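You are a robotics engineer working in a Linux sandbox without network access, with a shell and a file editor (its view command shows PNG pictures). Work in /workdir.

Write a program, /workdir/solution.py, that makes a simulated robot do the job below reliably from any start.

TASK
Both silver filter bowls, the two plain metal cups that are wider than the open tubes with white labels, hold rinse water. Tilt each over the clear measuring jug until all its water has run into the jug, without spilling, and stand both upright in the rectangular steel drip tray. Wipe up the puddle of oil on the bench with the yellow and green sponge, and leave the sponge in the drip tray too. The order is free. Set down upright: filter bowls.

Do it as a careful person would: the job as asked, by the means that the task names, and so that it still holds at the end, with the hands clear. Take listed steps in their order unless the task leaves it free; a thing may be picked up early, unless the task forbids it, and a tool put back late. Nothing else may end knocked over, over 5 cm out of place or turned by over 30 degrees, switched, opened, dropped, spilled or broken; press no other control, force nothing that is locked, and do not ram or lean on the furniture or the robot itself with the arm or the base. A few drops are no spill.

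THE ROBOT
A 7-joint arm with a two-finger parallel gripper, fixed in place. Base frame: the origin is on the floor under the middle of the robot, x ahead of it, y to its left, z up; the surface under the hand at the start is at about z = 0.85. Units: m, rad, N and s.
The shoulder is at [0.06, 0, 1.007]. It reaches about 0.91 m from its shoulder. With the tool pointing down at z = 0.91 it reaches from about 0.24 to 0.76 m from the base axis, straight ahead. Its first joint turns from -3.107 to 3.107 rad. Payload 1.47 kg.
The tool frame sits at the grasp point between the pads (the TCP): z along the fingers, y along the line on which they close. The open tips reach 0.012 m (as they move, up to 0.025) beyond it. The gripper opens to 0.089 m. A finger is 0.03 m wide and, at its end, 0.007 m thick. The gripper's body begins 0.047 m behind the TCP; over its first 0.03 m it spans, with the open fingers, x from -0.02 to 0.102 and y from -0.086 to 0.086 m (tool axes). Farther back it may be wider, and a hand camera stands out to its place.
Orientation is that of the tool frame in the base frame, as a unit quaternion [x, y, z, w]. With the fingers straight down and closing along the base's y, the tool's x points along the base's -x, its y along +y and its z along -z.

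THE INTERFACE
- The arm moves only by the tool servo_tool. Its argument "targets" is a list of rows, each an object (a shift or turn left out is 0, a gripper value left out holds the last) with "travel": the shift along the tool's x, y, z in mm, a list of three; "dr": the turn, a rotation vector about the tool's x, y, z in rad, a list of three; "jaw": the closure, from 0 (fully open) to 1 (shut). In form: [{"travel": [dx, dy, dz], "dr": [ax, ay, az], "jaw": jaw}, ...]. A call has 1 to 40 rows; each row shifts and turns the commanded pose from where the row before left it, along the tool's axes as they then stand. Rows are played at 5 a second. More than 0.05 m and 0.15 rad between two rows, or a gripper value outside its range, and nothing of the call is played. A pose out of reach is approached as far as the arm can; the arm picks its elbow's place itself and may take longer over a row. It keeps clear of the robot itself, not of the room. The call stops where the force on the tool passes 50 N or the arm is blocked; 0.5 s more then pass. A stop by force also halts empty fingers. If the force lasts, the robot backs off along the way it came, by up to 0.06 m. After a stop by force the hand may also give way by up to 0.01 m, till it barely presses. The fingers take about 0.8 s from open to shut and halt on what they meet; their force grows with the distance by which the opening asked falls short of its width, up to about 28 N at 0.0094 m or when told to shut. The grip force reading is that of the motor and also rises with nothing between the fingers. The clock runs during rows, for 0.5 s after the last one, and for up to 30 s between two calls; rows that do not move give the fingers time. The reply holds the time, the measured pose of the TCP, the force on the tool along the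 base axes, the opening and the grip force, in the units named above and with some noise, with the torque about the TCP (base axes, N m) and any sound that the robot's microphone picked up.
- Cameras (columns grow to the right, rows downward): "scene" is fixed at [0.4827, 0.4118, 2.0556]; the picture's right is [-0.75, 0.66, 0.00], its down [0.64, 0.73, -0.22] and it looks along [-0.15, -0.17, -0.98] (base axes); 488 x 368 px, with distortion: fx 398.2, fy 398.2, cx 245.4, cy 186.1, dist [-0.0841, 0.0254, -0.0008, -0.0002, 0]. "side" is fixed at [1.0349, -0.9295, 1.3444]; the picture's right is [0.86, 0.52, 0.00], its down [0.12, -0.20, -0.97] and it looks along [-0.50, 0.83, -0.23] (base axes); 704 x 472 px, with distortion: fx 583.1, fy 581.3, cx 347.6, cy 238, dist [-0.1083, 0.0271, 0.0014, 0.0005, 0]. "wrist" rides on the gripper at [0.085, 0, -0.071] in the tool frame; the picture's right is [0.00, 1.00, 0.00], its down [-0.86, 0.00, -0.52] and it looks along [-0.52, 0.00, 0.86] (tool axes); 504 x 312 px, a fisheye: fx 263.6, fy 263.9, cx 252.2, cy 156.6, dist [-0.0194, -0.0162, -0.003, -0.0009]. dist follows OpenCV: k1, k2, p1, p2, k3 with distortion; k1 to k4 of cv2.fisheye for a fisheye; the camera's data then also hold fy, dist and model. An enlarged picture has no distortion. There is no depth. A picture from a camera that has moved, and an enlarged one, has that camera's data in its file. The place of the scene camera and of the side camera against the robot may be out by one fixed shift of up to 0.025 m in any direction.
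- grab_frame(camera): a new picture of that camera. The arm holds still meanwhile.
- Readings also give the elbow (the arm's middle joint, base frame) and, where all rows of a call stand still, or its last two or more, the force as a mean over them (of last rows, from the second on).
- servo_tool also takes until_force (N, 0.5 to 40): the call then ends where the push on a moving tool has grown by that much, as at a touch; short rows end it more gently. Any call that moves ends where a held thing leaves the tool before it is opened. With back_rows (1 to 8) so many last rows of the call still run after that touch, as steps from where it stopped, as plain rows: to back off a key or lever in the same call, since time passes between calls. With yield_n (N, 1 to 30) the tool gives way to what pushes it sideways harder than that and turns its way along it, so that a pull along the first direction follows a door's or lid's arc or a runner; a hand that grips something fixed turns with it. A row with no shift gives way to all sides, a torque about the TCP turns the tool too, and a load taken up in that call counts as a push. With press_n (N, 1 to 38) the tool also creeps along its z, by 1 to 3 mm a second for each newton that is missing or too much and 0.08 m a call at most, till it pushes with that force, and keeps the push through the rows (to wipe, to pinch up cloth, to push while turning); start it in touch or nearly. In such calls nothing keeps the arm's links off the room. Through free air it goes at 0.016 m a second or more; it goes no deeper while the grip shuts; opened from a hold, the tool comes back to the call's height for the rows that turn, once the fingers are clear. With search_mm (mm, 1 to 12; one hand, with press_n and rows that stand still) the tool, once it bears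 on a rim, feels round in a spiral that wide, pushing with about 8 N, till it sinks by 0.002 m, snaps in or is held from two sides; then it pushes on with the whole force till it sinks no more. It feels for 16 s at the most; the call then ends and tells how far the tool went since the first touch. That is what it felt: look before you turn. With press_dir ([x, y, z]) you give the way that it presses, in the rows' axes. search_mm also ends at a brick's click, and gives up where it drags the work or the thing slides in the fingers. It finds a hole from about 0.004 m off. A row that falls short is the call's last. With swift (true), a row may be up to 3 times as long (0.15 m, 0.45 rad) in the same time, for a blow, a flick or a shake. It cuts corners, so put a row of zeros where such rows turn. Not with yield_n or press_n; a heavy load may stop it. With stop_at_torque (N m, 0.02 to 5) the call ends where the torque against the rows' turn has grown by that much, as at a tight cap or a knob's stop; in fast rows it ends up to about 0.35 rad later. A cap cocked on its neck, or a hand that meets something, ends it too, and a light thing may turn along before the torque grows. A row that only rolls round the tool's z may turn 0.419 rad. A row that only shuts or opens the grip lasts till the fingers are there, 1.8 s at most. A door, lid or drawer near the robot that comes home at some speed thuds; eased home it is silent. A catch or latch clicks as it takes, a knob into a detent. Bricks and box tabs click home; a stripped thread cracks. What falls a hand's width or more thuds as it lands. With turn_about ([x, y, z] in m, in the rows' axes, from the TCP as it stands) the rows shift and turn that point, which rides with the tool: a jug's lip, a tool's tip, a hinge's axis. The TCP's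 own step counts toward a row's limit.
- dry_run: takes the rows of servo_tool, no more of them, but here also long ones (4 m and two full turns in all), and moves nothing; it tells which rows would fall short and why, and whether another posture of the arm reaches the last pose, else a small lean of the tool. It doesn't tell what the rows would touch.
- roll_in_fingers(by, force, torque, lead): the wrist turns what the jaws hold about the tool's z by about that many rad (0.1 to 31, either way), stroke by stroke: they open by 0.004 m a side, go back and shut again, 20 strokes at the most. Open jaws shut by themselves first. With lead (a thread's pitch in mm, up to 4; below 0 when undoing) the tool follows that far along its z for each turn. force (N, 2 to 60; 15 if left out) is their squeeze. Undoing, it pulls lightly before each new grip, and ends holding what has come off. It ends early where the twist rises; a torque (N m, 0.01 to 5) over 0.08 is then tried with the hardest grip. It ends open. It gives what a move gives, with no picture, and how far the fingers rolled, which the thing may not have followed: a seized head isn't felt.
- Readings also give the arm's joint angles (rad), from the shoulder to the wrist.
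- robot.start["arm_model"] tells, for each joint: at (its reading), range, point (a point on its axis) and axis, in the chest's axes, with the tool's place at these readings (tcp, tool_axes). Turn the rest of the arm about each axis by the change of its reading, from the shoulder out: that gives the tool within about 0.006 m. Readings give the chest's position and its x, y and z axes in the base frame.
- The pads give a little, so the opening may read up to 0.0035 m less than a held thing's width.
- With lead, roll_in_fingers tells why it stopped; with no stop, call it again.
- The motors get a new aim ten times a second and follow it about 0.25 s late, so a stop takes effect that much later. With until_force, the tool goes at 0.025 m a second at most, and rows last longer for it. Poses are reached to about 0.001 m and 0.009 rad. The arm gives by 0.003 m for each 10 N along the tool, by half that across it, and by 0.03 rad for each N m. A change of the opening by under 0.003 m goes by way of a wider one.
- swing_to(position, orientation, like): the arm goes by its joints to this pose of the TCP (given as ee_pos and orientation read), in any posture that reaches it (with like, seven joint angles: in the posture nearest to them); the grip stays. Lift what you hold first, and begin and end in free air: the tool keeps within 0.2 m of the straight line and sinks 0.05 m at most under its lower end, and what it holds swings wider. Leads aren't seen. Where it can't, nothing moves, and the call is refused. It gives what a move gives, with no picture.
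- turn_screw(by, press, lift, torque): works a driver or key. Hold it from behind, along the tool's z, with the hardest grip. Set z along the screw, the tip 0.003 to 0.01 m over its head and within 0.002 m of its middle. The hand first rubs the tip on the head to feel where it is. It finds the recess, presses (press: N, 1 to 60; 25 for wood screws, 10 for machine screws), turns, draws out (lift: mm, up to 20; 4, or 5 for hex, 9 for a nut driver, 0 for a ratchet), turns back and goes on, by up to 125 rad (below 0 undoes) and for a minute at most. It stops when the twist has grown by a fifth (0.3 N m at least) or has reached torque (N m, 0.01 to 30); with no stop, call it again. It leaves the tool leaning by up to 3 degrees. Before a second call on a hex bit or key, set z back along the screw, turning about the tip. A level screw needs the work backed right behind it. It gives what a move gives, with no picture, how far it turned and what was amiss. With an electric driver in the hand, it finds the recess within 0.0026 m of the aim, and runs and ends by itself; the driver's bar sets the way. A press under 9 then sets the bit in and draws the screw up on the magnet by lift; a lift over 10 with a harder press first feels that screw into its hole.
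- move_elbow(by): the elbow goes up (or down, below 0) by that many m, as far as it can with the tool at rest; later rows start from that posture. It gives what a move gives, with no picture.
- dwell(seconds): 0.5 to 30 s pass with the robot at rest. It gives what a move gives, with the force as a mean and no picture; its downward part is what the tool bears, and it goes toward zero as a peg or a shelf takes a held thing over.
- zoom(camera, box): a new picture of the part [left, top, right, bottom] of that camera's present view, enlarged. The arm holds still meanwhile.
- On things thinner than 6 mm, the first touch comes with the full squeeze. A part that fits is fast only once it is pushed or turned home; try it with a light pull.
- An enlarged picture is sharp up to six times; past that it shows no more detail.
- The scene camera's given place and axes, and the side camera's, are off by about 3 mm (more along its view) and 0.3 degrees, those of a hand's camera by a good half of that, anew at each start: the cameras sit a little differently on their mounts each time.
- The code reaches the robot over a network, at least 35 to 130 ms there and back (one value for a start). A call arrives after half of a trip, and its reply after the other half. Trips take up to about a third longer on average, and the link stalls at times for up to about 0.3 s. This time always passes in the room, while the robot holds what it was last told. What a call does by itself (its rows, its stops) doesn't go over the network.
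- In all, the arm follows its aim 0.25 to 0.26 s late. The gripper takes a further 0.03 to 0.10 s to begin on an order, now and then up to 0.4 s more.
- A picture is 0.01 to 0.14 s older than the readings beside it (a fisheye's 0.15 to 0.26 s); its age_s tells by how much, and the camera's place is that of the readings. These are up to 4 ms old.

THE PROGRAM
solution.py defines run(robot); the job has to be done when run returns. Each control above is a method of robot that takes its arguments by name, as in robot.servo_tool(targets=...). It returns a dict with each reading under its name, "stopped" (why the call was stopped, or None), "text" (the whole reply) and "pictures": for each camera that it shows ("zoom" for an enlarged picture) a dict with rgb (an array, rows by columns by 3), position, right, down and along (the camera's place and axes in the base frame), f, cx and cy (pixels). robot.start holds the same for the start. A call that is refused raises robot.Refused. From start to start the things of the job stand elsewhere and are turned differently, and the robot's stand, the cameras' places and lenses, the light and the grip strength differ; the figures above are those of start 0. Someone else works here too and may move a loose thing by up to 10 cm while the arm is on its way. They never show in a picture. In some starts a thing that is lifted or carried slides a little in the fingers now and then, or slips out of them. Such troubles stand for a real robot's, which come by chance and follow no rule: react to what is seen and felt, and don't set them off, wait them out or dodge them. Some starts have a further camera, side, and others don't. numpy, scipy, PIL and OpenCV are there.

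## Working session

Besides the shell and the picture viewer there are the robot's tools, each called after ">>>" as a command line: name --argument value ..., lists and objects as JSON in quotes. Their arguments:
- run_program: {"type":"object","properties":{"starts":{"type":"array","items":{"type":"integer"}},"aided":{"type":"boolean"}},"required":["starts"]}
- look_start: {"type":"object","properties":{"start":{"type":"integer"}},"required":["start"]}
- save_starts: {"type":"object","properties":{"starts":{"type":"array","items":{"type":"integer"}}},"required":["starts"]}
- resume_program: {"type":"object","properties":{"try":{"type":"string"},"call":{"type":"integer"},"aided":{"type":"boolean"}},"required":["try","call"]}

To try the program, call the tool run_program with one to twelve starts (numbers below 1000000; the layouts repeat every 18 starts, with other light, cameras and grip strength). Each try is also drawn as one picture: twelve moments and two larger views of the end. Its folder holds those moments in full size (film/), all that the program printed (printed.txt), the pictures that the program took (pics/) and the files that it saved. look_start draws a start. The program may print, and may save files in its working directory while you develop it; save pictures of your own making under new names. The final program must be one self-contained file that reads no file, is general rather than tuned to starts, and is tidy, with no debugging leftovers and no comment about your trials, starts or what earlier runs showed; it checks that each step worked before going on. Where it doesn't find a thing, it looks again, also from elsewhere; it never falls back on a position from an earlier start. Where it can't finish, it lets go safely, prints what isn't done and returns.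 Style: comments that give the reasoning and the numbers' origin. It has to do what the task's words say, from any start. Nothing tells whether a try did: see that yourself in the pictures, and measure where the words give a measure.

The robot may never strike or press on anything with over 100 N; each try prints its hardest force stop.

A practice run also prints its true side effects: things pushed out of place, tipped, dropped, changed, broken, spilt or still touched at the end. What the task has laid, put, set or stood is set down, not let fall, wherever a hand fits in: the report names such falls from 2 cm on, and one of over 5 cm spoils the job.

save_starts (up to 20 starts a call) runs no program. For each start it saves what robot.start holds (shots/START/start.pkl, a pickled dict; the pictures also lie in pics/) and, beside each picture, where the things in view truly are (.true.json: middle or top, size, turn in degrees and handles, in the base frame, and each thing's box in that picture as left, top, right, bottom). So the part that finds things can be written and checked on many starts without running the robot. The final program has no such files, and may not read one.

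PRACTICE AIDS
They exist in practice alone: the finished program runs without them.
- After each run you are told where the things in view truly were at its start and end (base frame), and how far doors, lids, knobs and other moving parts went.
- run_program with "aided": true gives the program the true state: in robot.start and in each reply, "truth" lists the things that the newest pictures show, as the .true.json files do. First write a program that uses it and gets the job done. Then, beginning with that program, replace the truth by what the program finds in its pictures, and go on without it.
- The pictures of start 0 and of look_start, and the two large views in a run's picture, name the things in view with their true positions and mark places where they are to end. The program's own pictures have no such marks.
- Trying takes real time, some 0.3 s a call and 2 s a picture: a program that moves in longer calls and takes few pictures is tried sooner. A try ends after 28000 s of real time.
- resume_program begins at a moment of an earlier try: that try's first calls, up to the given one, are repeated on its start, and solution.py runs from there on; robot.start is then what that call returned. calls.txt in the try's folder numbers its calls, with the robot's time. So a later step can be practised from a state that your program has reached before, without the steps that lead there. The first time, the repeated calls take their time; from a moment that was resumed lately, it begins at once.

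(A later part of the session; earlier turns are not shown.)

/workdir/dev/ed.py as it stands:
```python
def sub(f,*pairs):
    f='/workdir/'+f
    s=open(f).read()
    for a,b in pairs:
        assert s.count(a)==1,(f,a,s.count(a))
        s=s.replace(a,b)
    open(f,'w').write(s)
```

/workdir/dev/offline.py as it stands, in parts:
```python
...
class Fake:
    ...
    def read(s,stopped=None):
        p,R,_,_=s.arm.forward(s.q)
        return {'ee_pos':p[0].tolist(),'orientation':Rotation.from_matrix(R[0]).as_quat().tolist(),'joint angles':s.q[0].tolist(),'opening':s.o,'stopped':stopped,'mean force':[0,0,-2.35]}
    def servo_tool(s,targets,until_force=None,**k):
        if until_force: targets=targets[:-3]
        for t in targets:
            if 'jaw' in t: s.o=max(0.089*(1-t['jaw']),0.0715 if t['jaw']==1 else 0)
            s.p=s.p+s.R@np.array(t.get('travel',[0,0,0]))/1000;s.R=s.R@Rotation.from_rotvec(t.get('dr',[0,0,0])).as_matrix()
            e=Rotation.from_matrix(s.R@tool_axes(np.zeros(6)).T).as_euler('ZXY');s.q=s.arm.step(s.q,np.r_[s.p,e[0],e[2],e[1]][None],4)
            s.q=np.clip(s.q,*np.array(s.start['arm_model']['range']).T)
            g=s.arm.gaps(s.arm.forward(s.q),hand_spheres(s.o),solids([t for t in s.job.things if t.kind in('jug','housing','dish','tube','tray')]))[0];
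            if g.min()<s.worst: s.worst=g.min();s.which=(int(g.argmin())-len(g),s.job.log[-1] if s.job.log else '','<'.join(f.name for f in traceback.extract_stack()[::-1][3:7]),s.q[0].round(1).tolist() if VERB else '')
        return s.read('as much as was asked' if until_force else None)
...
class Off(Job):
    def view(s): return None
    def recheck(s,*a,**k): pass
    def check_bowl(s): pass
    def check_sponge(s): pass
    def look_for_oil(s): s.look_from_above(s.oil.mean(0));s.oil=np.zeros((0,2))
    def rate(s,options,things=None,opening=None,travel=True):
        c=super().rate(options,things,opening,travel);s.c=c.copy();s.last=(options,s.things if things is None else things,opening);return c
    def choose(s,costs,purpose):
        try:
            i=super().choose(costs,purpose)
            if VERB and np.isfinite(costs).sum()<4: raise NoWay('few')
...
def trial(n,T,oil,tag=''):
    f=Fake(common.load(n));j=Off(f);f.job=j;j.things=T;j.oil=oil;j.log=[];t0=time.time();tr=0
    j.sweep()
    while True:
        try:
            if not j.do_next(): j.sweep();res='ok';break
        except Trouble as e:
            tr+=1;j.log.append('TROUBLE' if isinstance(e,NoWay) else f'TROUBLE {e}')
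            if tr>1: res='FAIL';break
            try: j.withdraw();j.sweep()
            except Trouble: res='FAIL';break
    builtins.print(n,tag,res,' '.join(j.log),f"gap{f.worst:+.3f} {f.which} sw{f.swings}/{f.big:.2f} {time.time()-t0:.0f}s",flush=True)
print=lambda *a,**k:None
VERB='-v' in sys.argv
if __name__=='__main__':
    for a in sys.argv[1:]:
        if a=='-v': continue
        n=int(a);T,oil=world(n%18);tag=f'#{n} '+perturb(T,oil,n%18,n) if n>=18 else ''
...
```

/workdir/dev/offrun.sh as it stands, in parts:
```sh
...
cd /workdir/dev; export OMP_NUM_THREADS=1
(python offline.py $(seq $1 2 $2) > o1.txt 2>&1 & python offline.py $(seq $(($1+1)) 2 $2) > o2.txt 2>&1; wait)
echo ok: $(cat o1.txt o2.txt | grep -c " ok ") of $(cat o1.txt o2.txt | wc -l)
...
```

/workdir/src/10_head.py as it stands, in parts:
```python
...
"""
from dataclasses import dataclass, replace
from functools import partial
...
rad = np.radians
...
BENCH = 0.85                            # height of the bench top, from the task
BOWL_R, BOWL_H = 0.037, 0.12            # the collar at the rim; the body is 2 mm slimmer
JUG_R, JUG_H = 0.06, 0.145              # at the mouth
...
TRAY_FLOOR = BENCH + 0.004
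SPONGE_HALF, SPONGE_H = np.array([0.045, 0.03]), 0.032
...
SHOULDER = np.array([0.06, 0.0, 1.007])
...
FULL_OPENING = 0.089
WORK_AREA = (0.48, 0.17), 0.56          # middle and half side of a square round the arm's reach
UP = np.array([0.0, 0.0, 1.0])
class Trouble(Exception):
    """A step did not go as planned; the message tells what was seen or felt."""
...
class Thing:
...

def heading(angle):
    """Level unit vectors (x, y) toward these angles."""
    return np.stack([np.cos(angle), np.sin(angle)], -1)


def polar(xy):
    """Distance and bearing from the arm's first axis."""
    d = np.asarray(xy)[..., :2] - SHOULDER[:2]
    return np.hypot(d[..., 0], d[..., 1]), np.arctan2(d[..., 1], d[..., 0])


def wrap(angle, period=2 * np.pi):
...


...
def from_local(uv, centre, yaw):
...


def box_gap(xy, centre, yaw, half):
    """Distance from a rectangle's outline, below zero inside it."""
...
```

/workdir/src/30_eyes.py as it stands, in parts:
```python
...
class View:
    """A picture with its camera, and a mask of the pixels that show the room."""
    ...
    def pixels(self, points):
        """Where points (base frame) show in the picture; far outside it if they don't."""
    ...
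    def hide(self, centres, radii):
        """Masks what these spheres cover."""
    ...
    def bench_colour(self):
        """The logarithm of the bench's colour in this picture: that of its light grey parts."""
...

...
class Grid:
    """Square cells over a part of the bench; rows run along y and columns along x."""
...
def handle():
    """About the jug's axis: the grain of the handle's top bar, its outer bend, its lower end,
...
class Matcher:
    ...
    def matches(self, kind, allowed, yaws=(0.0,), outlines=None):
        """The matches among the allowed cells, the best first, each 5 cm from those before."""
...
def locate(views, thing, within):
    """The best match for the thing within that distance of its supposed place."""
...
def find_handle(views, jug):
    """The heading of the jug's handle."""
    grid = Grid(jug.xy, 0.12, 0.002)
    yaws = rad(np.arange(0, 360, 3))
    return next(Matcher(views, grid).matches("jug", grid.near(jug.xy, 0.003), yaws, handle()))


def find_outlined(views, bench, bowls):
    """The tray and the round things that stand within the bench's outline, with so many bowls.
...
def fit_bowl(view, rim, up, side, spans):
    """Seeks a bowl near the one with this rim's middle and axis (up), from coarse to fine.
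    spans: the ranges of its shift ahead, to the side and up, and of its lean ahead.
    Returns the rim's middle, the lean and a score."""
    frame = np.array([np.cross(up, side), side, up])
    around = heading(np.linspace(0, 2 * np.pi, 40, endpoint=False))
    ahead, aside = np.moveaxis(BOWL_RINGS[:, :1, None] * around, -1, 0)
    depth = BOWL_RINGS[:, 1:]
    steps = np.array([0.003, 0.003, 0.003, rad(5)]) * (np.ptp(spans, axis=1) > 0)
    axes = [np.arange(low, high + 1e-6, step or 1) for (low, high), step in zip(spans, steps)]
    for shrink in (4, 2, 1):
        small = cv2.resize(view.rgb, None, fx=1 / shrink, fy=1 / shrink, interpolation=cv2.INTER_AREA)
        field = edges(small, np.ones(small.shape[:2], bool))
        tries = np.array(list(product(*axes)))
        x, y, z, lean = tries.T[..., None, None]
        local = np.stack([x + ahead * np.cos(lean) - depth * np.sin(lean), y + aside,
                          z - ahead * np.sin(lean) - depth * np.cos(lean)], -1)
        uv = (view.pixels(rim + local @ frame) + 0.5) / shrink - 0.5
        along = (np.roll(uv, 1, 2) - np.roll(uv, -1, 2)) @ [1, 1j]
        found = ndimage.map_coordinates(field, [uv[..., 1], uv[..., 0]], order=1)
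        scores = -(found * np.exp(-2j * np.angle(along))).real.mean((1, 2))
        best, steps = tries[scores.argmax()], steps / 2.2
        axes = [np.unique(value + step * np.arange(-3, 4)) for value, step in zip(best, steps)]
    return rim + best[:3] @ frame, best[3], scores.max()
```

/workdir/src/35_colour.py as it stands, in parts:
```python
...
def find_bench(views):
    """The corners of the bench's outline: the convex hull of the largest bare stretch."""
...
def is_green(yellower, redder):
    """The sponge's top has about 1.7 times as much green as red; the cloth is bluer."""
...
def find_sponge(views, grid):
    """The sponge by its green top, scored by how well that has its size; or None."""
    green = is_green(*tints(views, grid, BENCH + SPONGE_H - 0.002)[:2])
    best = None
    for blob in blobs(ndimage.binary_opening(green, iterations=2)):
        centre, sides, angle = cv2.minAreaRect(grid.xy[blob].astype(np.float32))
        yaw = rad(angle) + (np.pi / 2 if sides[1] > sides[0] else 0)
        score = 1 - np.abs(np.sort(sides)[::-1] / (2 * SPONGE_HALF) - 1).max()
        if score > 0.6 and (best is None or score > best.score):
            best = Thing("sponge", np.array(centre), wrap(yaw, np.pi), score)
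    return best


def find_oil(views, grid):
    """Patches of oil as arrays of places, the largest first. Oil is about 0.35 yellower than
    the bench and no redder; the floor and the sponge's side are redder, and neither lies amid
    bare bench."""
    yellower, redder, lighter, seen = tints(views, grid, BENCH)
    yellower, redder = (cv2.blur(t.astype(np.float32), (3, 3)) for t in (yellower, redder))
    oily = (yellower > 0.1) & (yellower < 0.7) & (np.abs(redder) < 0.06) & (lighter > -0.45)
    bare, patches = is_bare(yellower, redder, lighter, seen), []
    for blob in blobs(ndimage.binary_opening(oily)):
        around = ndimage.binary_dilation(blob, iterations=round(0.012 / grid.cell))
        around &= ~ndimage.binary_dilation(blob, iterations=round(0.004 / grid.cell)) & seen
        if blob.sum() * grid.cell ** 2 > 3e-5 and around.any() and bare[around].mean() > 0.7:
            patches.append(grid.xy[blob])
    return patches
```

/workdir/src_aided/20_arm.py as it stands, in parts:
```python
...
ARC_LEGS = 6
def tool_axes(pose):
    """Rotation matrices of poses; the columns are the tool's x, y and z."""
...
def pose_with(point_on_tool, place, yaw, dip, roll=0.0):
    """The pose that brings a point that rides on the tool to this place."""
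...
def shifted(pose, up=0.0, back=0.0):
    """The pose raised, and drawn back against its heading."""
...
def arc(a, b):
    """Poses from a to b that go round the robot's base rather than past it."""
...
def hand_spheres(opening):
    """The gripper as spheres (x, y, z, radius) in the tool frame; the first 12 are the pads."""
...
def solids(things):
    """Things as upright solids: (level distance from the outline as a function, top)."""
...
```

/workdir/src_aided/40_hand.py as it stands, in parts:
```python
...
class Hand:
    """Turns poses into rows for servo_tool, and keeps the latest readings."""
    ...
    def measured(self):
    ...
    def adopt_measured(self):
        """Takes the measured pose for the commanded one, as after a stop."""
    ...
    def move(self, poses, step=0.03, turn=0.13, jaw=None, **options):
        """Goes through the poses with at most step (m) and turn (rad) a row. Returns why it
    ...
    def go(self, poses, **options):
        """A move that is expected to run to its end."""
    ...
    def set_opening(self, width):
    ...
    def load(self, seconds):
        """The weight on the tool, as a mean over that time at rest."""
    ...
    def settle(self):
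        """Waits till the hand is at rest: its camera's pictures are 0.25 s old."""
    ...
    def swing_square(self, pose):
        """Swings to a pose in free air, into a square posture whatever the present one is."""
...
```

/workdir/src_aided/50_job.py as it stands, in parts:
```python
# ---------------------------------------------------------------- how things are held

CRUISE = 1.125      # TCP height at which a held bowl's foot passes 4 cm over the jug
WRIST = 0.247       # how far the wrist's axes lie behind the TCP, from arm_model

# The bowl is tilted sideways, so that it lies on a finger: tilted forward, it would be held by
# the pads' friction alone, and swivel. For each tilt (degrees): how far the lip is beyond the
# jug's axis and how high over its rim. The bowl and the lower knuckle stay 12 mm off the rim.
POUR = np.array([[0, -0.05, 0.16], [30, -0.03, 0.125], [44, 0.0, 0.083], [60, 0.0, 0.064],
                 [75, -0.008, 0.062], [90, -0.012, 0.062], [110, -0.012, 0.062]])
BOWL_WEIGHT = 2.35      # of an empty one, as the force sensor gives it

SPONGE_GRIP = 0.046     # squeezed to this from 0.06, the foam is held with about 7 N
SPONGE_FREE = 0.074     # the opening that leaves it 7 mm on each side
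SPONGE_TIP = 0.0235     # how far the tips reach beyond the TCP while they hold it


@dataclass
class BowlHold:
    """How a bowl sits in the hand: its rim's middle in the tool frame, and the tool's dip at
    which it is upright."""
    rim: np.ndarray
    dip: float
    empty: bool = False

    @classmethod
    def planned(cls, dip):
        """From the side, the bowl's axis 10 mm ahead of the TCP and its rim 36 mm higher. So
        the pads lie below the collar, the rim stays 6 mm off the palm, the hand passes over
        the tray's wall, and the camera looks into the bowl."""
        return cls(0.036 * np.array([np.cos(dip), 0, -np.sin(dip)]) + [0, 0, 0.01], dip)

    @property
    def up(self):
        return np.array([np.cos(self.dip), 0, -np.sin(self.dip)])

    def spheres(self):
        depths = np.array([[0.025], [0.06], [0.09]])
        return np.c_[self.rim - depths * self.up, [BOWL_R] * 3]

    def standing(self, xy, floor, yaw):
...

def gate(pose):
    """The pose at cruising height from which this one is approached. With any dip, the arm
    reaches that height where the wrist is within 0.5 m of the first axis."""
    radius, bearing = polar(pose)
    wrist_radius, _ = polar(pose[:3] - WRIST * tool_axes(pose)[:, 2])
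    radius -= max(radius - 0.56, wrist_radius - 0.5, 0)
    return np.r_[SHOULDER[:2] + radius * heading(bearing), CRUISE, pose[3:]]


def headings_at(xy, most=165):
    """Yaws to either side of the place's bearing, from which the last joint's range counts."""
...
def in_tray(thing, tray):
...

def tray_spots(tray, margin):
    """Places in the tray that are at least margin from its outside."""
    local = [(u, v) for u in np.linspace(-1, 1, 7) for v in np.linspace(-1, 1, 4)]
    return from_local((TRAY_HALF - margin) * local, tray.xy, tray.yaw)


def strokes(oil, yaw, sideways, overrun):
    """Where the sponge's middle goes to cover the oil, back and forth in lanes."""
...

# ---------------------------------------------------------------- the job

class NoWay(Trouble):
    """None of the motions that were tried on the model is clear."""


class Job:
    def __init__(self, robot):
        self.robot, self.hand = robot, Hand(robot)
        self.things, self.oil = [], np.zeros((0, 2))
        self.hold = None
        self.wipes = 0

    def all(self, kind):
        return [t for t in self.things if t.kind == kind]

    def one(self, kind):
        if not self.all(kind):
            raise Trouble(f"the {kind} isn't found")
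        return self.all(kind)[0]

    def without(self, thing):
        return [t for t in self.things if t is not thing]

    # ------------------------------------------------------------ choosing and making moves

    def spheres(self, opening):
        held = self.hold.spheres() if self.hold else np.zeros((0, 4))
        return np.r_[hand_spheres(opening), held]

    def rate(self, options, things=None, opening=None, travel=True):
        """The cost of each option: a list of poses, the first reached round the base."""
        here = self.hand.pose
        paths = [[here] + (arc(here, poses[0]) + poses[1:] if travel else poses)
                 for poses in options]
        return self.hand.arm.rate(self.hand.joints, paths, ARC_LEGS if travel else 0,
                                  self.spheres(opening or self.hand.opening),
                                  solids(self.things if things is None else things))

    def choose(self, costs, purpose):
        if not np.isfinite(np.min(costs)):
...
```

View /workdir/dev/m.png

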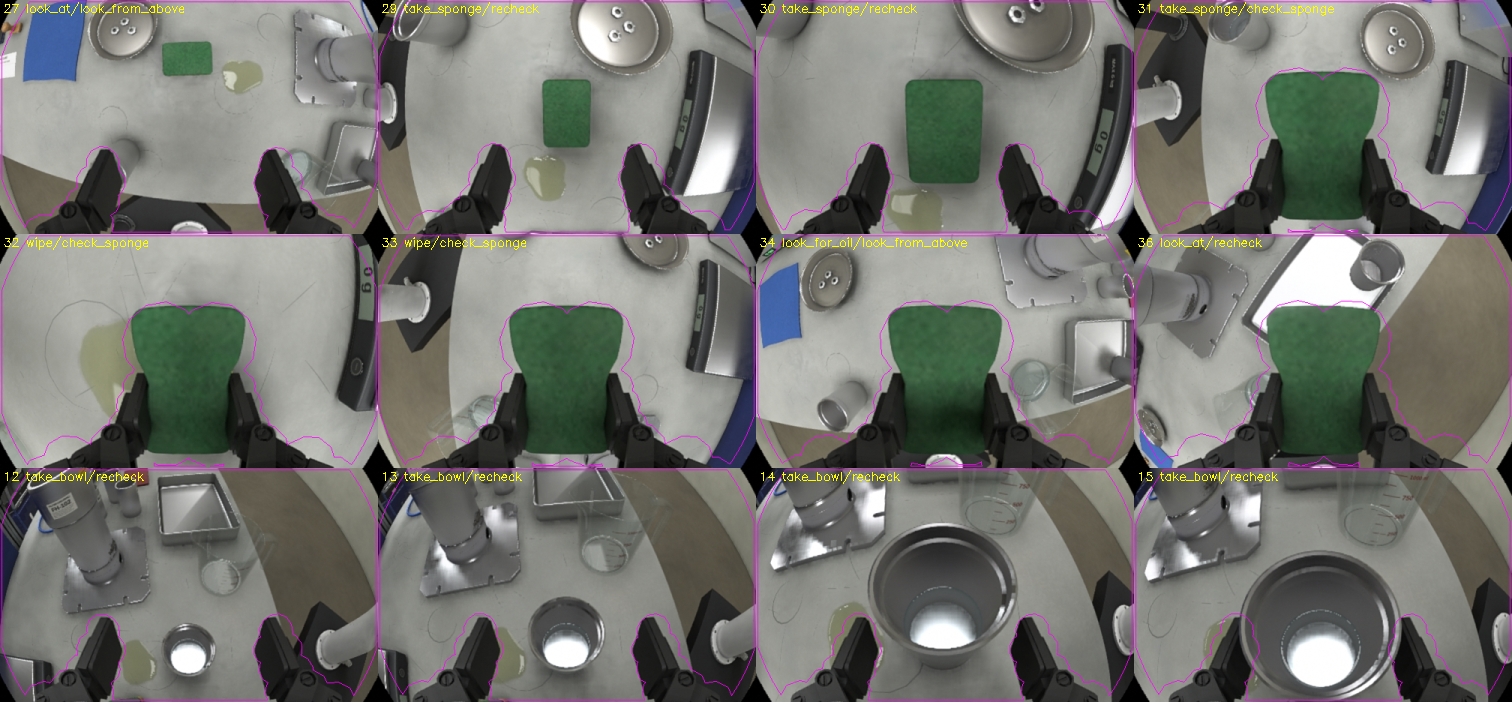

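```bash
cd /workdir && python - <<'EOF'
s=open('src/50_job.py').read()
a=s.index('def gate(pose)');b=s.index('# ---------------------------------------------------------------- the job')
middle=s[a:b]
holds='''# ---------------------------------------------------------------- how things are held

CRUISE = 1.125      # TCP height at which a held bowl's foot passes 4 cm over the jug
WRIST = 0.247       # how far the wrist's axes lie behind the TCP, from arm_model

# The bowl is tilted sideways, so that it lies on a finger: tilted forward, it would be held by
# the pads' friction alone, and swivel. For each tilt (degrees): how far the lip is beyond the
# jug's axis and how high over its rim. Up to 44 degrees, where the camera sees the jug beside
# the bowl, all is higher than the rim; then the bowl and the lower knuckle stay 12 mm off it.
POUR = np.array([[0, -0.05, 0.16], [30, -0.03, 0.138], [44, 0.0, 0.11], [47, 0.0, 0.079],
                 [60, 0.0, 0.064], [75, -0.008, 0.062], [90, -0.012, 0.062], [110, -0.012, 0.062]])
BOWL_WEIGHT = 2.35      # of an empty one, as the force sensor gives it

SPONGE_GRIP = 0.046     # squeezed to this from 0.06, the foam is held with about 5 N
SPONGE_TIP = 0.0235     # how far the tips reach beyond the TCP while they hold it


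@dataclass
class BowlHold:
    """How a bowl sits in the hand: the tool's dip at which it is upright, and its rim's middle
    in the tool frame."""
    dip: float
    rim: np.ndarray
    empty: bool = False
    kind = "bowl"
    free = FULL_OPENING     # the opening at which it is let go
    slack = 0.012           # how much earlier or later than foreseen it may come to rest

    @classmethod
    def planned(cls, dip):
        """From the side, the bowl's axis 10 mm ahead of the TCP and its rim 36 mm higher. So
        the pads lie below the collar, the rim stays 6 mm off the palm, the hand passes over
        the tray's wall, and the camera looks into the bowl."""
        return cls(dip, 0.036 * np.array([np.cos(dip), 0, -np.sin(dip)]) + [0, 0, 0.01])

    @property
    def up(self):
        return np.array([np.cos(self.dip), 0, -np.sin(self.dip)])

    @property
    def spoilt(self):
        """With its rim down at the pads, the water would run over a finger."""
        return not self.empty and self.rim @ self.up < 0.012

    def spheres(self):
        depths = np.array([[0.025], [0.06], [0.09]])
        return np.c_[self.rim - depths * self.up, [BOWL_R] * 3]

    def resting(self, xy, floor, yaw):
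        """The pose in which the bowl stands upright there."""
        return pose_with(self.rim, np.r_[xy, floor + BOWL_H], yaw, self.dip)

    def pouring(self, jug, yaw, side, degrees):
        """The pose at this tilt toward the hand's right (side 1) or left (-1)."""
        beyond, above = (np.interp(degrees, POUR[:, 0], POUR[:, k]) for k in (1, 2))
        place = np.r_[jug.xy + beyond * heading(yaw - side * np.pi / 2), BENCH + JUG_H + above]
        lip = self.rim + [0, side * BOWL_R, 0]
        return pose_with(lip, place, yaw, self.dip, side * rad(degrees))

    def follow(self, hand, view):
        """Measures how the bowl sits now, since it may slide or swivel. False if it is gone."""
        if hand.opening < 0.01:
            return False
        place, axes = hand.measured()
        spans = [(-0.012, 0.012), (-0.003, 0.003), (-0.048, 0.015), rad([-25, 25])]
        rim, lean, score = fit_bowl(view, place + axes @ self.rim, axes @ self.up, axes[:, 1], spans)
        if score > 0.65:
            self.dip, self.rim = self.dip - lean, (rim - place) @ axes * [1, 0, 1]
        return True


@dataclass
class SpongeHold:
    """The sponge held across its width, green side up; dip is the tool's when it lies flat."""
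    dip: float
    kind = "sponge"
    free = 0.074            # this opening leaves it 7 mm on each side
    slack = 0.02            # it can't hang lower than the fingers reach down its sides
    spoilt = False

    def resting(self, xy, floor, yaw):
        """The pose in which it lies there, the pads' lowest corner 10 mm over the floor."""
        lean = abs(np.cos(self.dip))
        place = np.r_[xy, floor + 0.01 + 0.015 * lean]
        return pose_with([0, 0, SPONGE_TIP - 0.004 * lean], place, yaw, self.dip)

    def layer(self, height):
        """Six points spread over the sponge at this height, in the tool frame."""
        pose = self.resting([0, 0], 0, 0)
        points = np.array(list(product((-0.032, 0, 0.032), (-0.016, 0.016), [height])))
        return (points - pose[:3]) @ tool_axes(pose)

    def spheres(self):
        return np.c_[self.layer(SPONGE_H / 2), [0.017] * 6]

    def follow(self, hand, view):
        """False if the sponge is gone: neither its green is seen nor its push felt."""
        place, axes = hand.measured()
        uv = view.pixels(place + self.layer(SPONGE_H) @ axes.T)[None]
        colours = cv2.remap(view.rgb, uv, None, cv2.INTER_LINEAR, borderMode=cv2.BORDER_REPLICATE)
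        red, green, blue = (np.log(colours[0] + 4) - view.bench_colour()).T
        seen = is_green((red + green) / 2 - blue, red - green).mean() > 0.6
        return seen or hand.reading["grip_force"] > 3


'''
job='''# ---------------------------------------------------------------- the job

MOST_WIPES = 4
MOST_SETBACKS = 8       # troubles in a row, with no step finished between them


class NoWay(Trouble):
    """None of the motions that were tried on the model is clear."""


class Job:
    def __init__(self, robot):
        self.robot, self.hand = robot, Hand(robot)
        self.things = []
        self.puddle, self.oil = None, np.zeros((0, 2))
        self.hold = self.origin = None      # how a thing is held, and where it was taken
        self.wipes = self.setbacks = self.setbacks_in_hold = 0
        self.dice = np.random.default_rng(0)

    def all(self, kind):
        return [t for t in self.things if t.kind == kind]

    def one(self, kind):
        if not self.all(kind):
            raise Trouble(f"the {kind} isn't found")
        return self.all(kind)[0]

    def without(self, thing):
        return [t for t in self.things if t is not thing]

    def waiting(self, kind):
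        """Those of this kind that are still outside the tray."""
        return [t for t in self.all(kind) if not in_tray(t, self.one("tray"))]

    # ------------------------------------------------------------ choosing and making moves

    def spheres(self, opening):
        held = self.hold.spheres() if self.hold else np.zeros((0, 4))
        return np.r_[hand_spheres(opening), held]

    def rate(self, options, things=None, opening=None, travel=True):
        """The cost of each option: a list of poses, the first reached round the base."""
        here = self.hand.pose
        paths = [[here] + (arc(here, poses[0]) + poses[1:] if travel else poses)
                 for poses in options]
        return self.hand.arm.rate(self.hand.joints, paths, ARC_LEGS if travel else 0,
                                  self.spheres(opening or self.hand.opening),
                                  solids(self.things if things is None else things))

    def choose(self, costs, purpose):
        """The cheapest option; after repeated setbacks another good one, to get out of a rut."""
        if not np.isfinite(np.min(costs)):
            raise NoWay(f"there is no clear way to {purpose}")
        return np.argmin(costs + self.dice.uniform(0, max(self.setbacks - 1, 0), len(costs)))

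    def travel(self, pose):
        # 0.1 m/s with a load: a sudden stop then raises a bowl's water by some 6 mm only.
        speed = dict(step=0.02, turn=0.1) if self.hold else dict(step=0.04, turn=0.14)
        self.hand.travel(pose, **speed)

    def feel_through(self, *poses):
        """Down among the things, any of which may have been moved: a touch stops the hand."""
        self.hand.go(poses, step=0.02, until_force=4)

    def withdraw(self):
        """Up to cruising height by the clearest way; failing one, straight up."""
        here = self.hand.pose
        if here[2] > CRUISE - 0.005:
            return
        options = []
        for back in (0, 0.02, 0.05):
            for up in (0.16, 0.1, 0.05):
                high = shifted(here, up=min(up, CRUISE - here[2]), back=back)
                options.append([shifted(here, up=0.4 * back, back=back), high, gate(high)])
        self.hand.go(options[self.rate(options, travel=False).argmin()], step=0.02)

    # ------------------------------------------------------------ looking

    def view(self):
        """A picture from the hand's camera, the fingers and what they hold masked."""
        self.hand.settle()
        view = View(self.robot.grab_frame(camera="wrist")["pictures"]["wrist"])
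        spheres = np.delete(self.spheres(self.hand.opening), np.s_[18:31], 0)
        place, axes = self.hand.measured()
        view.hide(place + spheres[:, :3] @ axes.T, 1.4 * spheres[:, 3])
        return view

    def looking_dip(self, dip):
        """The nearest dip at which a held thing leans by 25 degrees at most, half of what the
        water in a bowl allows."""
        return self.hold.dip + np.clip(dip - self.hold.dip, -rad(25), rad(25)) if self.hold else dip

    def sweep(self, aside):
        """Views of all that the arm can reach, each place from several sides. They are taken
        at the height at which the hand starts, 0.1 m over the tallest thing."""
        # Radius, bearing and dip; farther out on the right, lest the elbow meet the mast.
        stations = [(0.4, 80, 72), (0.4, 55, 72), (0.42, 30, 72), (0.47, 5, 72), (0.52, -20, 72),
                    (0.58, -20, 42), (0.54, 5, 40), (0.52, 30, 40), (0.5, 55, 40), (0.5, 80, 40)]
        if polar(self.hand.pose)[1] < rad(30):
            stations = stations[4::-1] + stations[:4:-1]
        views = []
        self.hand.move([shifted(self.hand.pose, up=max(1.22 - self.hand.pose[2], 0))], step=0.02)
        for radius, bearing, dip in stations:
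            yaw = rad(bearing + aside)
            pose = np.r_[SHOULDER[:2] + radius * heading(yaw), 1.24, yaw,
                         self.looking_dip(rad(dip)), 0]
            if not views and not self.hold:
                self.hand.swing_square(pose)
            self.travel(pose)
            views.append(self.view())
        return views

    def look_round(self, xy, count):
        """Views from so many sides, with this place in the upper part of the picture, which
        neither the fingers nor a held thing cover."""
        _, bearing = polar(xy)
        options, extra, views = [], [], []
        for turn, back, height in product(rad(np.arange(-90, 91, 30)), (0.17, 0.1, 0.03, -0.04),
                                          (1.16, 1.24)):
            place = xy - back * heading(bearing + turn)
            dip = np.arctan2(height - BENCH, back + 0.05) + rad(5)
            options.append([np.r_[place, height, bearing + turn, self.looking_dip(dip), 0]])
            extra.append(abs(turn) + 5 * abs(back - 0.15) + 5 * height
                         + 20 * max(0.42 - polar(place)[0], 0))
        for _ in range(count):
            self.travel(options[self.choose(self.rate(options) + extra, "look")][0])
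            views.append(self.view())
            apart = np.linalg.norm(np.array(options)[:, 0, :2] - self.hand.pose[:2], axis=1)
            extra = extra + 10 * np.maximum(1 - apart / 0.15, 0)
        return views

    def survey(self):
        """Finds everything anew, and sweeps once more from other places if something lacks."""
        wanted = Counter(bowl=2, jug=1, tray=1, sponge=1)
        wanted -= Counter([self.hold.kind] if self.hold else [])
        views = []
        for aside in (0, 12):
            views += self.sweep(aside)
            found = find_outlined(views, find_bench(views), wanted["bowl"])
            found += find_sponge(views, Grid(*WORK_AREA, 0.003))[:wanted["sponge"]]
            if self.puddle is None:
                self.puddle = find_puddle(views)
            if self.puddle is not None and not wanted - Counter(t.kind for t in found):
                break
        # What isn't seen again is still kept clear of; its score of 0 marks it as unconfirmed.
        for kind in {t.kind for t in self.things}:
            seen = [t for t in found if t.kind == kind]
            known = sorted(self.all(kind),
                           key=lambda old: min((distance(old, t) for t in seen), default=0))
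            found += [replace(t, score=0) for t in known[len(seen):]]
        jugs_before, self.things = self.all("jug"), found
        for jug in self.all("jug"):
            if jugs_before and distance(jug, jugs_before[0]) < 0.012:
                jug.yaw = jugs_before[0].yaw
            if jug.yaw is None and not self.hold:   # the clear handle shows only from close by
                jug.yaw = find_handle(views + self.look_round(jug.xy, 3), jug)
        if self.puddle is not None and not self.hold:
            self.look_for_oil(views)

    def look_for_oil(self, views):
        """Notes what oil there is on and round the puddle's place, as far as wiping may push it."""
        patches = find_oil(views, Grid(self.puddle, 0.09, 0.002))
        self.oil = np.concatenate(patches + [np.zeros((0, 2))])

    def confirm(self, thing, matches, within):
        """Takes over the best match of a fresh look. If it is farther off than within, the
        motion that was chosen no longer holds."""
        if not matches or matches[0].score < 0.52:
            raise Trouble(f"the {thing.kind} isn't seen at its place")
        shift = distance(thing, matches[0])
        thing.xy, thing.yaw = matches[0].xy, matches[0].yaw
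        if shift > within:
            raise Trouble(f"the {thing.kind} is {shift:.3f} m from where it was")

    # ------------------------------------------------------------ holding and setting down

    def grip(self, thing, hold, width):
        self.hand.set_opening(width)
        self.hold, self.origin, self.things = hold, thing.xy, self.without(thing)
        self.setbacks_in_hold = 0

    def release(self):
        self.hand.set_opening(self.hold.free)
        self.hold = None

    def check_hold(self, for_use=True):
        """Makes sure that the thing is still in the hand, and fit for use. Returns the view."""
        view, kind = self.view(), self.hold.kind
        if not self.hold.follow(self.hand, view):
            self.release()
            raise Trouble(f"the {kind} has left the hand")
        if for_use and self.hold.spoilt:
            raise Trouble(f"the {kind} has slid down in the fingers")
        return view

    def touch_down(self, xy, floor, yaw):
        """Lowers what is held till it is felt to bear, at about the height foreseen."""
        self.check_hold(for_use=False)
        down = self.hold.resting(xy, floor, yaw)
        if self.hand.pose[2] > down[2] + self.hold.slack:
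            self.feel_through(shifted(down, up=self.hold.slack))
        stopped = self.hand.move([shifted(down, up=-0.012)], step=0.003, until_force=3)
        if not stopped or "as much as was asked" not in stopped:
            raise Trouble(f"no touch was felt on the way down: {stopped}")

    def leave(self, xy, floor, yaw):
        self.touch_down(xy, floor, yaw)
        self.things.append(Thing(self.hold.kind, xy, yaw, score=0))
        self.release()

    def set_down(self, places, floor):
        """Sets what is held down at the best of these places: (xy, yaw, extra cost)."""
        # Far out, the arm can't reach high over a place, and comes in on a slant.
        choices, options, extra = list(product(places, (0.16, 0.06))), [], []
        for (xy, yaw, cost), lift in choices:
            down = self.hold.resting(xy, floor, yaw)
            options.append([gate(down), shifted(down, up=lift), down])
            extra.append(cost - 3 * lift)
        costs = self.rate(options, opening=self.hold.free) + extra
        best = self.choose(costs, f"set the {self.hold.kind} down")
        (xy, yaw, _), lift = choices[best]
        self.travel(options[best][0])
        self.check_hold(for_use=False)
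        self.feel_through(*(shifted(self.hold.resting(xy, floor, yaw), up) for up in (lift, 0.04)))
        self.leave(xy, floor, yaw)

    def put_back(self):
        """Sets what is held down where it was taken; straight down, if it is still over it."""
        yaw = self.hand.pose[3]
        if np.linalg.norm((self.hold.resting(self.origin, BENCH, yaw) - self.hand.pose)[:2]) < 0.02:
            self.leave(self.origin, BENCH, yaw)
        else:
            self.withdraw()
            self.set_down([(self.origin, yaw, 0) for yaw in headings_at(self.origin)], BENCH)

    # ------------------------------------------------------------ the bowls

    def take_bowl(self, bowl):
        def way(hold, yaw):
            # The fingers come down 2 cm short of the grasp, where the bowl is narrower.
            grasp = hold.resting(bowl.xy, BENCH, yaw)
            near = shifted(grasp, back=0.02)
            return [gate(near), shifted(near, up=0.1), near, grasp, shifted(grasp, up=0.05),
                    shifted(grasp, up=0.16), gate(grasp)]

        # The flatter grip later reaches farther; the steeper one passes over the neighbours.
        choices = [(BowlHold.planned(rad(dip)), yaw) for dip in (30, 45)
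                   for yaw in headings_at(bowl.xy)]
        costs = self.rate([way(*c) for c in choices], self.without(bowl), FULL_OPENING)
        costs += [4 * hold.dip for hold, _ in choices]
        hold, yaw = choices[self.choose(costs, "take a bowl")]
        self.hand.set_opening(FULL_OPENING)
        self.travel(way(hold, yaw)[0])
        self.hand.go([way(hold, yaw)[1]], step=0.02)
        self.confirm(bowl, [locate([self.view()], bowl, 0.02)], within=0.015)
        for stage, within in ((2, 0.01), (3, 0.007)):
            self.feel_through(way(hold, yaw)[stage])
            self.confirm(bowl, [standing_bowl(self.view(), bowl)], within)
        rise = way(hold, yaw)[4:]
        self.grip(bowl, hold, 0)
        if not 0.064 < self.hand.opening < 0.078:
            self.release()
            self.things.append(bowl)
            raise Trouble("the fingers did not close round the bowl")
        # Checked at 5 cm already: a bowl that is slipping can be set down from there at once.
        for poses in (rise[:1], rise[1:]):
            self.hand.go(poses, step=0.015)
            self.check_hold()

    def pour(self):
        jug, hold, tilts = self.one("jug"), self.hold, POUR[:, 0]
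        choices = list(product(headings_at(jug.xy), (1, -1)))
        options = [[hold.pouring(jug, *c, tilt) for tilt in tilts] for c in choices]
        best = self.choose(self.rate([poses + poses[-2::-1] for poses in options]), "pour")
        self.travel(options[best][0])
        self.check_hold()
        aim = replace(jug)

        def tilted(degrees):
            return [hold.pouring(aim, *choices[best], d) for d in degrees]

        try:
            self.hand.go(tilted(tilts[:3]), step=0.015, turn=0.07)
            self.confirm(jug, [locate([self.check_hold()], jug, 0.12)], within=0.012)
            aim.xy = jug.xy
            self.feel_through(*tilted(tilts[2:4]))
            # One sweep of 25 degrees a second: a slow trickle clings to the bowl's wall and
            # drips off its foot, outside the jug.
            self.hand.go(tilted(np.linspace(tilts[3], tilts[-1], 14)[1:]), step=0.045)
            self.hand.load(3)       # time for the last drops
            weight = self.hand.load(3)
            self.check_hold(for_use=False)
            if weight > BOWL_WEIGHT + 0.6:      # the sensor's zero strays by up to 0.3 N
                raise Trouble(f"at {weight:.1f} N the bowl still holds water")
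            hold.empty = True
        finally:
            now = np.degrees(abs(self.hand.pose[5]))
            self.hand.go(tilted(np.linspace(now, 0, 17)[1:]), step=0.02)

    def room_left(self, spots, tray):
        """For each spot of the held bowl, the least spacing in the tray once all is in it.
        What comes later gets the spots nearer to the robot, so as not to be reached over."""
        radius = polar(spots)[0]
        apart = np.linalg.norm(spots[:, None] - spots, axis=-1)
        room = np.full(len(spots), 0.16)
        for t in self.all("bowl") + self.all("sponge"):
            if t.kind == "bowl" and in_tray(t, tray):
                room = np.minimum(room, np.linalg.norm(spots - t.xy, axis=1))
            elif in_tray(t, tray):
                room *= box_gap(spots, t.xy, t.yaw, SPONGE_HALF) > BOWL_R + 0.008
            elif t.kind == "sponge":
                room = np.minimum(room, apart[radius.argmin()] - 0.02)
        if self.waiting("bowl"):
            nearer = radius[None] < radius[:, None] + 0.02
            room = np.minimum(room, (np.minimum(apart, room) * nearer).max(1))
        return room

    def stand_bowl(self):
        tray = self.one("tray")
        spots = tray_spots(tray, BOWL_MARGIN)
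        places = [(xy, yaw, -100 * room) for xy, room in zip(spots, self.room_left(spots, tray))
                  for yaw in headings_at(xy, 90)]
        self.set_down(places, TRAY_FLOOR)

    # ------------------------------------------------------------ the sponge

    def take_sponge(self):
        sponge = self.one("sponge")
        _, bearing = polar(sponge.xy)

        def way(hold, yaw, turn, aside, lift):
            yaw += wrap(sponge.yaw - yaw, np.pi) + turn
            grasp = hold.resting(from_local([0, aside], sponge.xy, yaw), BENCH, yaw)
            high = shifted(grasp, up=0.16)
            high[:2] += (0.16 - lift) * (gate(grasp)[:2] - grasp[:2]) / 0.25
            return [gate(grasp), high, shifted(grasp, up=min(lift, 0.06)), grasp]

        # Leaning by 20 degrees, the hand later reaches some 8 cm farther into the tray. Set
        # aside, one finger keeps close to the sponge, where a neighbour leaves little room.
        choices = list(product([SpongeHold(rad(dip)) for dip in (70, 55, 85)],
                               bearing + wrap(sponge.yaw + np.array([0, np.pi]) - bearing),
                               rad([0, -12, 12]), (0, -0.006, 0.006), (0.16, 0.1, 0.04)))
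        costs = self.rate([way(*c) for c in choices], self.without(sponge), SpongeHold.free)
        costs += [6 * abs(hold.dip - rad(68)) + 6 * abs(turn) + 200 * abs(aside) - 2 * lift
                  for hold, _, turn, aside, lift in choices]
        choice = choices[self.choose(costs, "take the sponge")]
        self.hand.set_opening(SpongeHold.free)
        self.travel(way(*choice)[0])
        self.feel_through(*way(*choice)[1:3])
        self.confirm(sponge, find_sponge([self.view()], Grid(sponge.xy, 0.08, 0.002)), 0.012)
        self.feel_through(*way(*choice)[2:])
        self.grip(sponge, choice[0], SPONGE_GRIP)
        self.hand.go(way(*choice)[2::-1], step=0.02)
        self.check_hold()

    def wipe(self):
        choices, options, extra = [], [], []
        for yaw, sideways, overrun in product(headings_at(self.puddle), (1, 0),
                                              (0.025, 0.005, -0.012)):
            corners = strokes(self.oil, yaw, sideways, overrun)
            poses = [self.hold.resting(xy, BENCH, yaw) for xy in corners]
            choices.append((corners[0], BENCH, yaw))
            options.append([gate(poses[0]), shifted(poses[0], up=0.15)] + poses
                           + [shifted(poses[-1], up=0.15), gate(poses[-1])])
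            extra.append(-25 * overrun - 0.5 * sideways)
        best = self.choose(self.rate(options) + extra, "wipe")
        poses = options[best]
        self.travel(poses[0])
        self.feel_through(poses[1], shifted(poses[2], up=0.06))
        self.touch_down(*choices[best])
        down = (self.hand.axes.T @ -UP).tolist()
        for pose in poses[3:-2]:
            self.hand.go([np.r_[pose[:2], self.hand.pose[2], pose[3:]]], step=0.008, press_n=4,
                         press_dir=down)
        self.hand.go(poses[-2:], step=0.02)
        self.wipes += 1
        self.check_hold()
        self.look_for_oil(self.look_round(self.puddle, 2))

    def lay_sponge(self):
        tray, places = self.one("tray"), []
        bowl_spots = tray_spots(tray, BOWL_MARGIN)
        apart = np.linalg.norm(bowl_spots[:, None] - bowl_spots, axis=-1)
        for xy, turn in product(tray_spots(tray, SPONGE_MARGIN), rad(np.arange(0, 360, 30))):
            _, bearing = polar(xy)
            yaw = bearing + wrap(tray.yaw + turn - bearing)
            # The bowls that are still to come need room beside it, well apart.
            free = box_gap(bowl_spots, xy, yaw, SPONGE_HALF) > BOWL_R + 0.012
            room = min((apart * free * free[:, None]).max(), 0.15) if self.waiting("bowl") else 0
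            places.append((xy, yaw, -100 * room))
        self.set_down(places, TRAY_FLOOR)

    # ------------------------------------------------------------ the order of the steps

    def next_steps(self):
        """What could be done now, the best first. A bowl is always tilted over the jug before
        it goes into the tray, so those in the tray are empty."""
        if isinstance(self.hold, BowlHold):
            return [self.stand_bowl if self.hold.empty else self.pour]
        oil_left = len(self.oil) and self.wipes < MOST_WIPES
        if self.hold:
            return [self.wipe if oil_left else self.lay_sponge]
        # The sponge is laid down most easily in the empty tray, so it goes first but for a bowl
        # that stands within a hand's breadth of it or of the oil.
        work = np.array([*self.oil, *(t.xy for t in self.all("sponge")), SHOULDER[:2]])
        steps = [(np.linalg.norm(work - t.xy, axis=1).min(), partial(self.take_bowl, t))
                 for t in self.waiting("bowl") if self.all("jug")]
        if self.waiting("sponge") or oil_left and self.all("sponge"):
            steps.append((0.13 if oil_left else np.inf, self.take_sponge))
        steps = [step for _, step in sorted(steps, key=lambda pair: pair[0])]
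        # A step that has failed twice gives way to the next.
        first = self.setbacks // 2 % max(len(steps), 1)
        return steps[first:] + steps[:first]

    def do_next(self):
        """Does the first step that has a clear way; returns False if nothing is left to do."""
        steps, had_hold = self.next_steps(), bool(self.hold)
        for step in steps:
            try:
                step()
            except NoWay:
                if step is steps[-1]:
                    raise
            else:
                if had_hold:    # merely taking a thing up finishes nothing
                    self.setbacks = self.setbacks_in_hold = 0
                self.withdraw()
                return True
        return False

    def recover(self):
        """Gets the hand clear after a trouble. What it holds is put back if it sits badly or
        the step has failed twice: the next look is then unhindered and the next grip fresh."""
        self.hand.adopt_measured()
        if self.hold:
            self.check_hold(for_use=False)
            self.setbacks_in_hold += 1
            if self.hold.spoilt or self.setbacks_in_hold % 2 == 0:
                self.put_back()
        self.withdraw()

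    def work(self):
        """Step by step; a survey before each thing is taken shows what the last step achieved."""
        troubled = False
        for _ in range(60):     # some five times as many steps as the job has
            try:
                if troubled:
                    self.recover()
                if troubled or not self.hold:
                    self.survey()
                troubled = False
                if not self.do_next():
                    return
            except (Trouble, self.robot.Refused) as trouble:
                print(f"Trouble: {trouble}")
                troubled = True
                self.setbacks += 1
                if self.setbacks > MOST_SETBACKS:
                    return

    def let_go(self):
        """Ends with the hand empty and clear: what it holds goes back, or else into the tray."""
        stow = self.stand_bowl if isinstance(self.hold, BowlHold) else self.lay_sponge
        for step in (self.put_back, stow):
            try:
                if self.hold:
                    step()
                self.withdraw()
            except (Trouble, self.robot.Refused) as trouble:
                print(f"Trouble: {trouble}")

    def undone(self):
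        """The parts of the job that the last survey doesn't bear out."""
        stowed = Counter(t.kind for t in self.things for tray in self.all("tray")
                         if t.score > 0 and in_tray(t, tray))
        parts = {"both bowls emptied and standing in the tray": stowed["bowl"] == 2,
                 "the oil wiped up": self.wipes and not len(self.oil),
                 "the sponge in the tray": stowed["sponge"], "the hand empty": not self.hold}
        return [part for part, done in parts.items() if not done]


def run(robot):
    job = Job(robot)
    job.work()
    job.let_go()
    undone = job.undone()
    print("Not done: " + "; ".join(undone) + "." if undone else "The job is done.")
'''
middle=middle.replace('''def tray_spots(''','''def tray_spots(''')
open('src/50_job.py','w').write(holds+middle)
open('src/60_job.py','w').write(job)
EOF
git mv 2>/dev/null; mv src/50_job.py src/50_holds.py; cd dev; python - <<'EOF'
from ed import sub
sub('src/10_head.py',("from dataclasses import","from collections import Counter\nfrom dataclasses import"),
('''def heading(angle):''','''def distance(a, b):
    return np.linalg.norm(a.xy - b.xy)


def heading(angle):'''))
sub('src/50_holds.py',("SPONGE_GRIP = 0.046 ","""# How far from the tray's outside things are set down: their half size, and 17 mm for the wall
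# and for errors.
BOWL_MARGIN, SPONGE_MARGIN = BOWL_R + 0.017, SPONGE_HALF[0] + 0.017

SPONGE_GRIP = 0.046 """))
sub('src/30_eyes.py',("yaws, handle()))\n","yaws, handle())).yaw\n"),
('''    return rim + best[:3] @ frame, best[3], scores.max()
''','''    return rim + best[:3] @ frame, best[3], scores.max()


def standing_bowl(view, bowl):
    """The bowl as it stands on the bench, just before the fingers."""
    spans = [(-0.012, 0.012), (-0.012, 0.012), (-0.006, 0.006), (0, 0)]
    rim, _, score = fit_bowl(view, np.r_[bowl.xy, BENCH + BOWL_H], UP, np.array([1, 0, 0]), spans)
    return Thing("bowl", rim[:2], score=score)


'''))
sub('src/35_colour.py',('''    """The sponge by its green top, scored by how well that has its size; or None."""''','''    """Green patches with the size of the sponge's top, the best fitting first."""'''),
("    best = None\n","    matches = []\n"),
('''        if score > 0.6 and (best is None or score > best.score):
            best = Thing("sponge", np.array(centre), wrap(yaw, np.pi), score)
    return best
''','''        if score > 0.6:
            matches.append(Thing("sponge", np.array(centre), wrap(yaw, np.pi), score))
    return sorted(matches, key=lambda t: -t.score)
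'''),
('''    return patches
''','''    return patches


def find_puddle(views):
    """The puddle's middle, or None. Yellowish reflections cover less than 12 square cm."""
    grid = Grid(*WORK_AREA, 0.003)
    patches = [p for p in find_oil(views, grid) if len(p) * grid.cell ** 2 > 12e-4]
    return patches[0].mean(0) if patches else None


'''))
EOF
cat > aided.py <<'EOF'


# ======== development only: records, compares with the truth, never uses it
import pickle,sys,time,traceback
NAMES={'filter bowl':'bowl','measuring jug':'jug','drip tray':'tray','sponge':'sponge','filter housing':'housing','metal sleeve':'tube','steel parts dish':'dish'}
FAULTS={}
def from_truth(t):
    k=NAMES.get(t['name'])
    if not k: return None
    xy=np.array(t.get('centre',t.get('top'))[:2]);yaw=None
    if k in('jug','tray'): yaw=rad(t['yaw'])
    if k=='jug': xy=xy-0.012*heading(yaw)
    if k=='sponge':
        if 'corners' not in t: return None
        c=np.array(t['corners'])[:,:2];e=max([c[1]-c[0],c[2]-c[1]],key=np.linalg.norm);yaw=np.arctan2(e[1],e[0])
    return Thing(k,xy,yaw)
class Spy:
    def __init__(s,robot): s.robot=robot;s.start=robot.start;s.Refused=robot.Refused;s.truth=[];s.n=0;s.log=[]
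    def __getattr__(s,name):
        def call(**k):
            r=getattr(s.robot,name)(**k);s.n+=1
            if 'truth' in r: s.truth=r['truth']
            s.log.append((s.n,name,{a:b for a,b in k.items() if a!='targets'},{a:b for a,b in r.items() if a!='pictures'}))
            if 'ee_pos' in r:
                ex=[l for l in r['text'].split('\n') if l and not l.startswith(('clock','ee_pos','orient','force','mean force','wrist_t','opening','grip_f','joint','elbow','chest','stopped in row'))]
                if (ex and name!='grab_frame') or (r['stopped'] and 'as much' not in r['stopped']): print('#',s.n,name,r['clock'],r['ee_pos'],r['opening'],r['stopped'],str(ex)[:200])
            return r
        return call
_fit=fit_bowl;LASTFIT=[0]
def fit_bowl(*a):
    r=_fit(*a);LASTFIT[0]=r[2];return r
class Watched(Job):
    def __init__(s,robot):
        super().__init__(Spy(robot));s.rec=[];s.surveys=0
    def view(s):
        v=super().view()
        tag='/'.join(sys._getframe(k).f_code.co_name for k in (4,3,2,1))
        s.rec.append(dict(tag=tag,pic=v.picture,free=v.free,truth=s.robot.truth,reading={k:x for k,x in s.hand.reading.items() if k not in('pictures','truth')},n=s.robot.n,hold=s.hold and dict(vars(s.hold)),pose=s.hand.pose.copy(),things=[(t.kind,t.xy,t.yaw) for t in s.things]));return v
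    def err(s,t,recs):
        c=[o for r in recs for o in map(from_truth,r['truth']) if o and o.kind==t.kind]
        if not c: return ''
        o=min(c,key=lambda o:distance(o,t));e=f'/e{1000*distance(o,t):.0f}'
        if o.yaw is not None and t.yaw is not None: e+=f'/a{np.degrees(wrap(o.yaw-t.yaw,np.pi*(1+(t.kind=="jug")))):.0f}'
        return e
    def survey(s):
        k=len(s.rec);super().survey();s.surveys+=1
        print('survey',s.robot.n,len(s.rec)-k,' '.join(f"{t.kind[:3]}{t.score:.2f}{s.err(t,s.rec[k:])}" for t in s.things if t.kind!='tube'),'tubes',len(s.all('tube')),'oil',len(s.oil))
    def confirm(s,thing,matches,within):
        if matches: print(' confirm',s.robot.n,thing.kind,f'{matches[0].score:.2f} shift {1000*distance(thing,matches[0]):.0f}{s.err(matches[0],s.rec[-1:])}')
        super().confirm(thing,matches,within)
    def check_hold(s,for_use=True):
        h=s.hold
        try: return super().check_hold(for_use)
        finally:
            p,R=s.hand.measured();o=f' hold {s.robot.n} {sys._getframe(1).f_code.co_name} o{s.hand.opening} g{s.hand.reading["grip_force"]}'
            if h.kind=='bowl':
                o+=f' fit{LASTFIT[0]:.2f} rim{1000*h.rim@h.up:.0f} dip{np.degrees(h.dip):.0f}'
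                t=min([t for t in s.robot.truth if t['name']=='filter bowl'],key=lambda t:np.linalg.norm(np.array(t['centre'])-p),default=None)
                if t: o+=f" e{np.r_[(R.T@(t['centre']-p)-(h.rim-0.06*h.up))*1000,t['tilt']-np.degrees(np.arccos(np.clip((R@h.up)[2],-1,1)))].round().astype(int)}"
            print(o)
    def look_for_oil(s,views):
        super().look_for_oil(views)
        if s.hold: print(' oil left',len(s.oil))
    def choose(s,costs,purpose):
        i=super().choose(costs,purpose)
        if purpose!='look': print(purpose,s.robot.n,f'{costs[i]:.1f}/{np.isfinite(costs).sum()}')
        return i
def run(robot):
    real=sys.stdout;sys.stdout=open('out.txt','w',buffering=1)
    j=globals().get('Faulty',Watched)(robot)
    try:
        j.work();j.let_go();u=j.undone();print('END',u,j.hand.reading['clock']);print(u or 'done',file=real)
    finally: pickle.dump(j.rec,open('rec.pkl','wb'));pickle.dump(j.robot.log,open('log.pkl','wb'))
EOF
python - <<'EOF'
s=open('offline.py').read()
a=s.index('    def view(s): return None');b=s.index('    def rate(s,options')
s=s[:a]+'''    def view(s): return None
    def confirm(s,*a,**k): pass
    def check_hold(s,for_use=True): pass
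    def look_for_oil(s,v): s.oil=np.zeros((0,2))
    def survey(s):
        s.sweep(0)
        if BOTH: s.sweep(12)
        if s.puddle is None: s.puddle=s.oil.mean(0);s.look_round(s.one('jug').xy,3)
        for t in s.things: t.score=1
'''+s[b:]
a=s.index('    j.sweep()\n');b=s.index('    builtins.print(n,tag')
s=s[:a]+'''    global print
    print=lambda m:j.log.append(m.replace(' ','_'))
    j.work();res='ok' if not j.undone() else 'FAIL'
'''+s[b:]
s=s.replace("VERB='-v' in sys.argv","VERB='-v' in sys.argv;BOTH='-b' in sys.argv\nlocate=standing_bowl=find_sponge=lambda *a:None").replace("if a=='-v': continue","if a[0]=='-': continue")
s=s.replace("if until_force: targets=targets[:-3]","until_force=until_force==3\n        if until_force: targets=targets[:-4]")
open('offline.py','w').write(s)
EOF
cat offrun.sh; export OMP_NUM_THREADS=1; time python offline.py 0 7
```

```text
#!/bin/bash
cd /workdir/dev; export OMP_NUM_THREADS=1
(python offline.py $(seq $1 2 $2) > o1.txt 2>&1 & python offline.py $(seq $(($1+1)) 2 $2) > o2.txt 2>&1; wait)
echo ok: $(cat o1.txt o2.txt | grep -c " ok ") of $(cat o1.txt o2.txt | wc -l)
cat o1.txt o2.txt | grep -E "FAIL|TROUB|Error|gap-0.0[2-9]|/[12]\(" | sed -E 's/\(a[-0-9]+,d[0-9]+\)//g' | cut -c1-230 | head -20
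0  ok takes:0.2/99(a40,d70) wipew:1.8/16(a-107,d70) setd:0.1/615(a80,d70) takeb:0.5/17(a136,d30) pourp:2.1/12(a112,d30) setd:3.6/106(a76,d30) takeb:0.4/31(a-31,d30) pourp:2.3/14(a-92,d30) setd:2.0/105(a-46,d30) gap+0.015 (-14, 'pourp:2.3/14(a-92,d30)', 'pour<do_next<work<trial', '') sw66/2.23 13s
7  ok takes:0.5/114(a-48,d70) wipew:0.3/103(a-40,d70) setd:0.3/185(a22,d70) takeb:0.6/18(a-136,d30) pourp:2.0/11(a-55,d30) setd:2.4/50(a-30,d30) takeb:0.5/33(a121,d30) pourp:2.0/13(a91,d30) setd:2.7/33(a76,d30) gap+0.015 (-14, 'pourp:2.0/13(a91,d30)', 'pour<do_next<work<trial', '') sw54/2.22 9s
real	0m23.144s
user	0m22.329s
sys	0m0.656s
```

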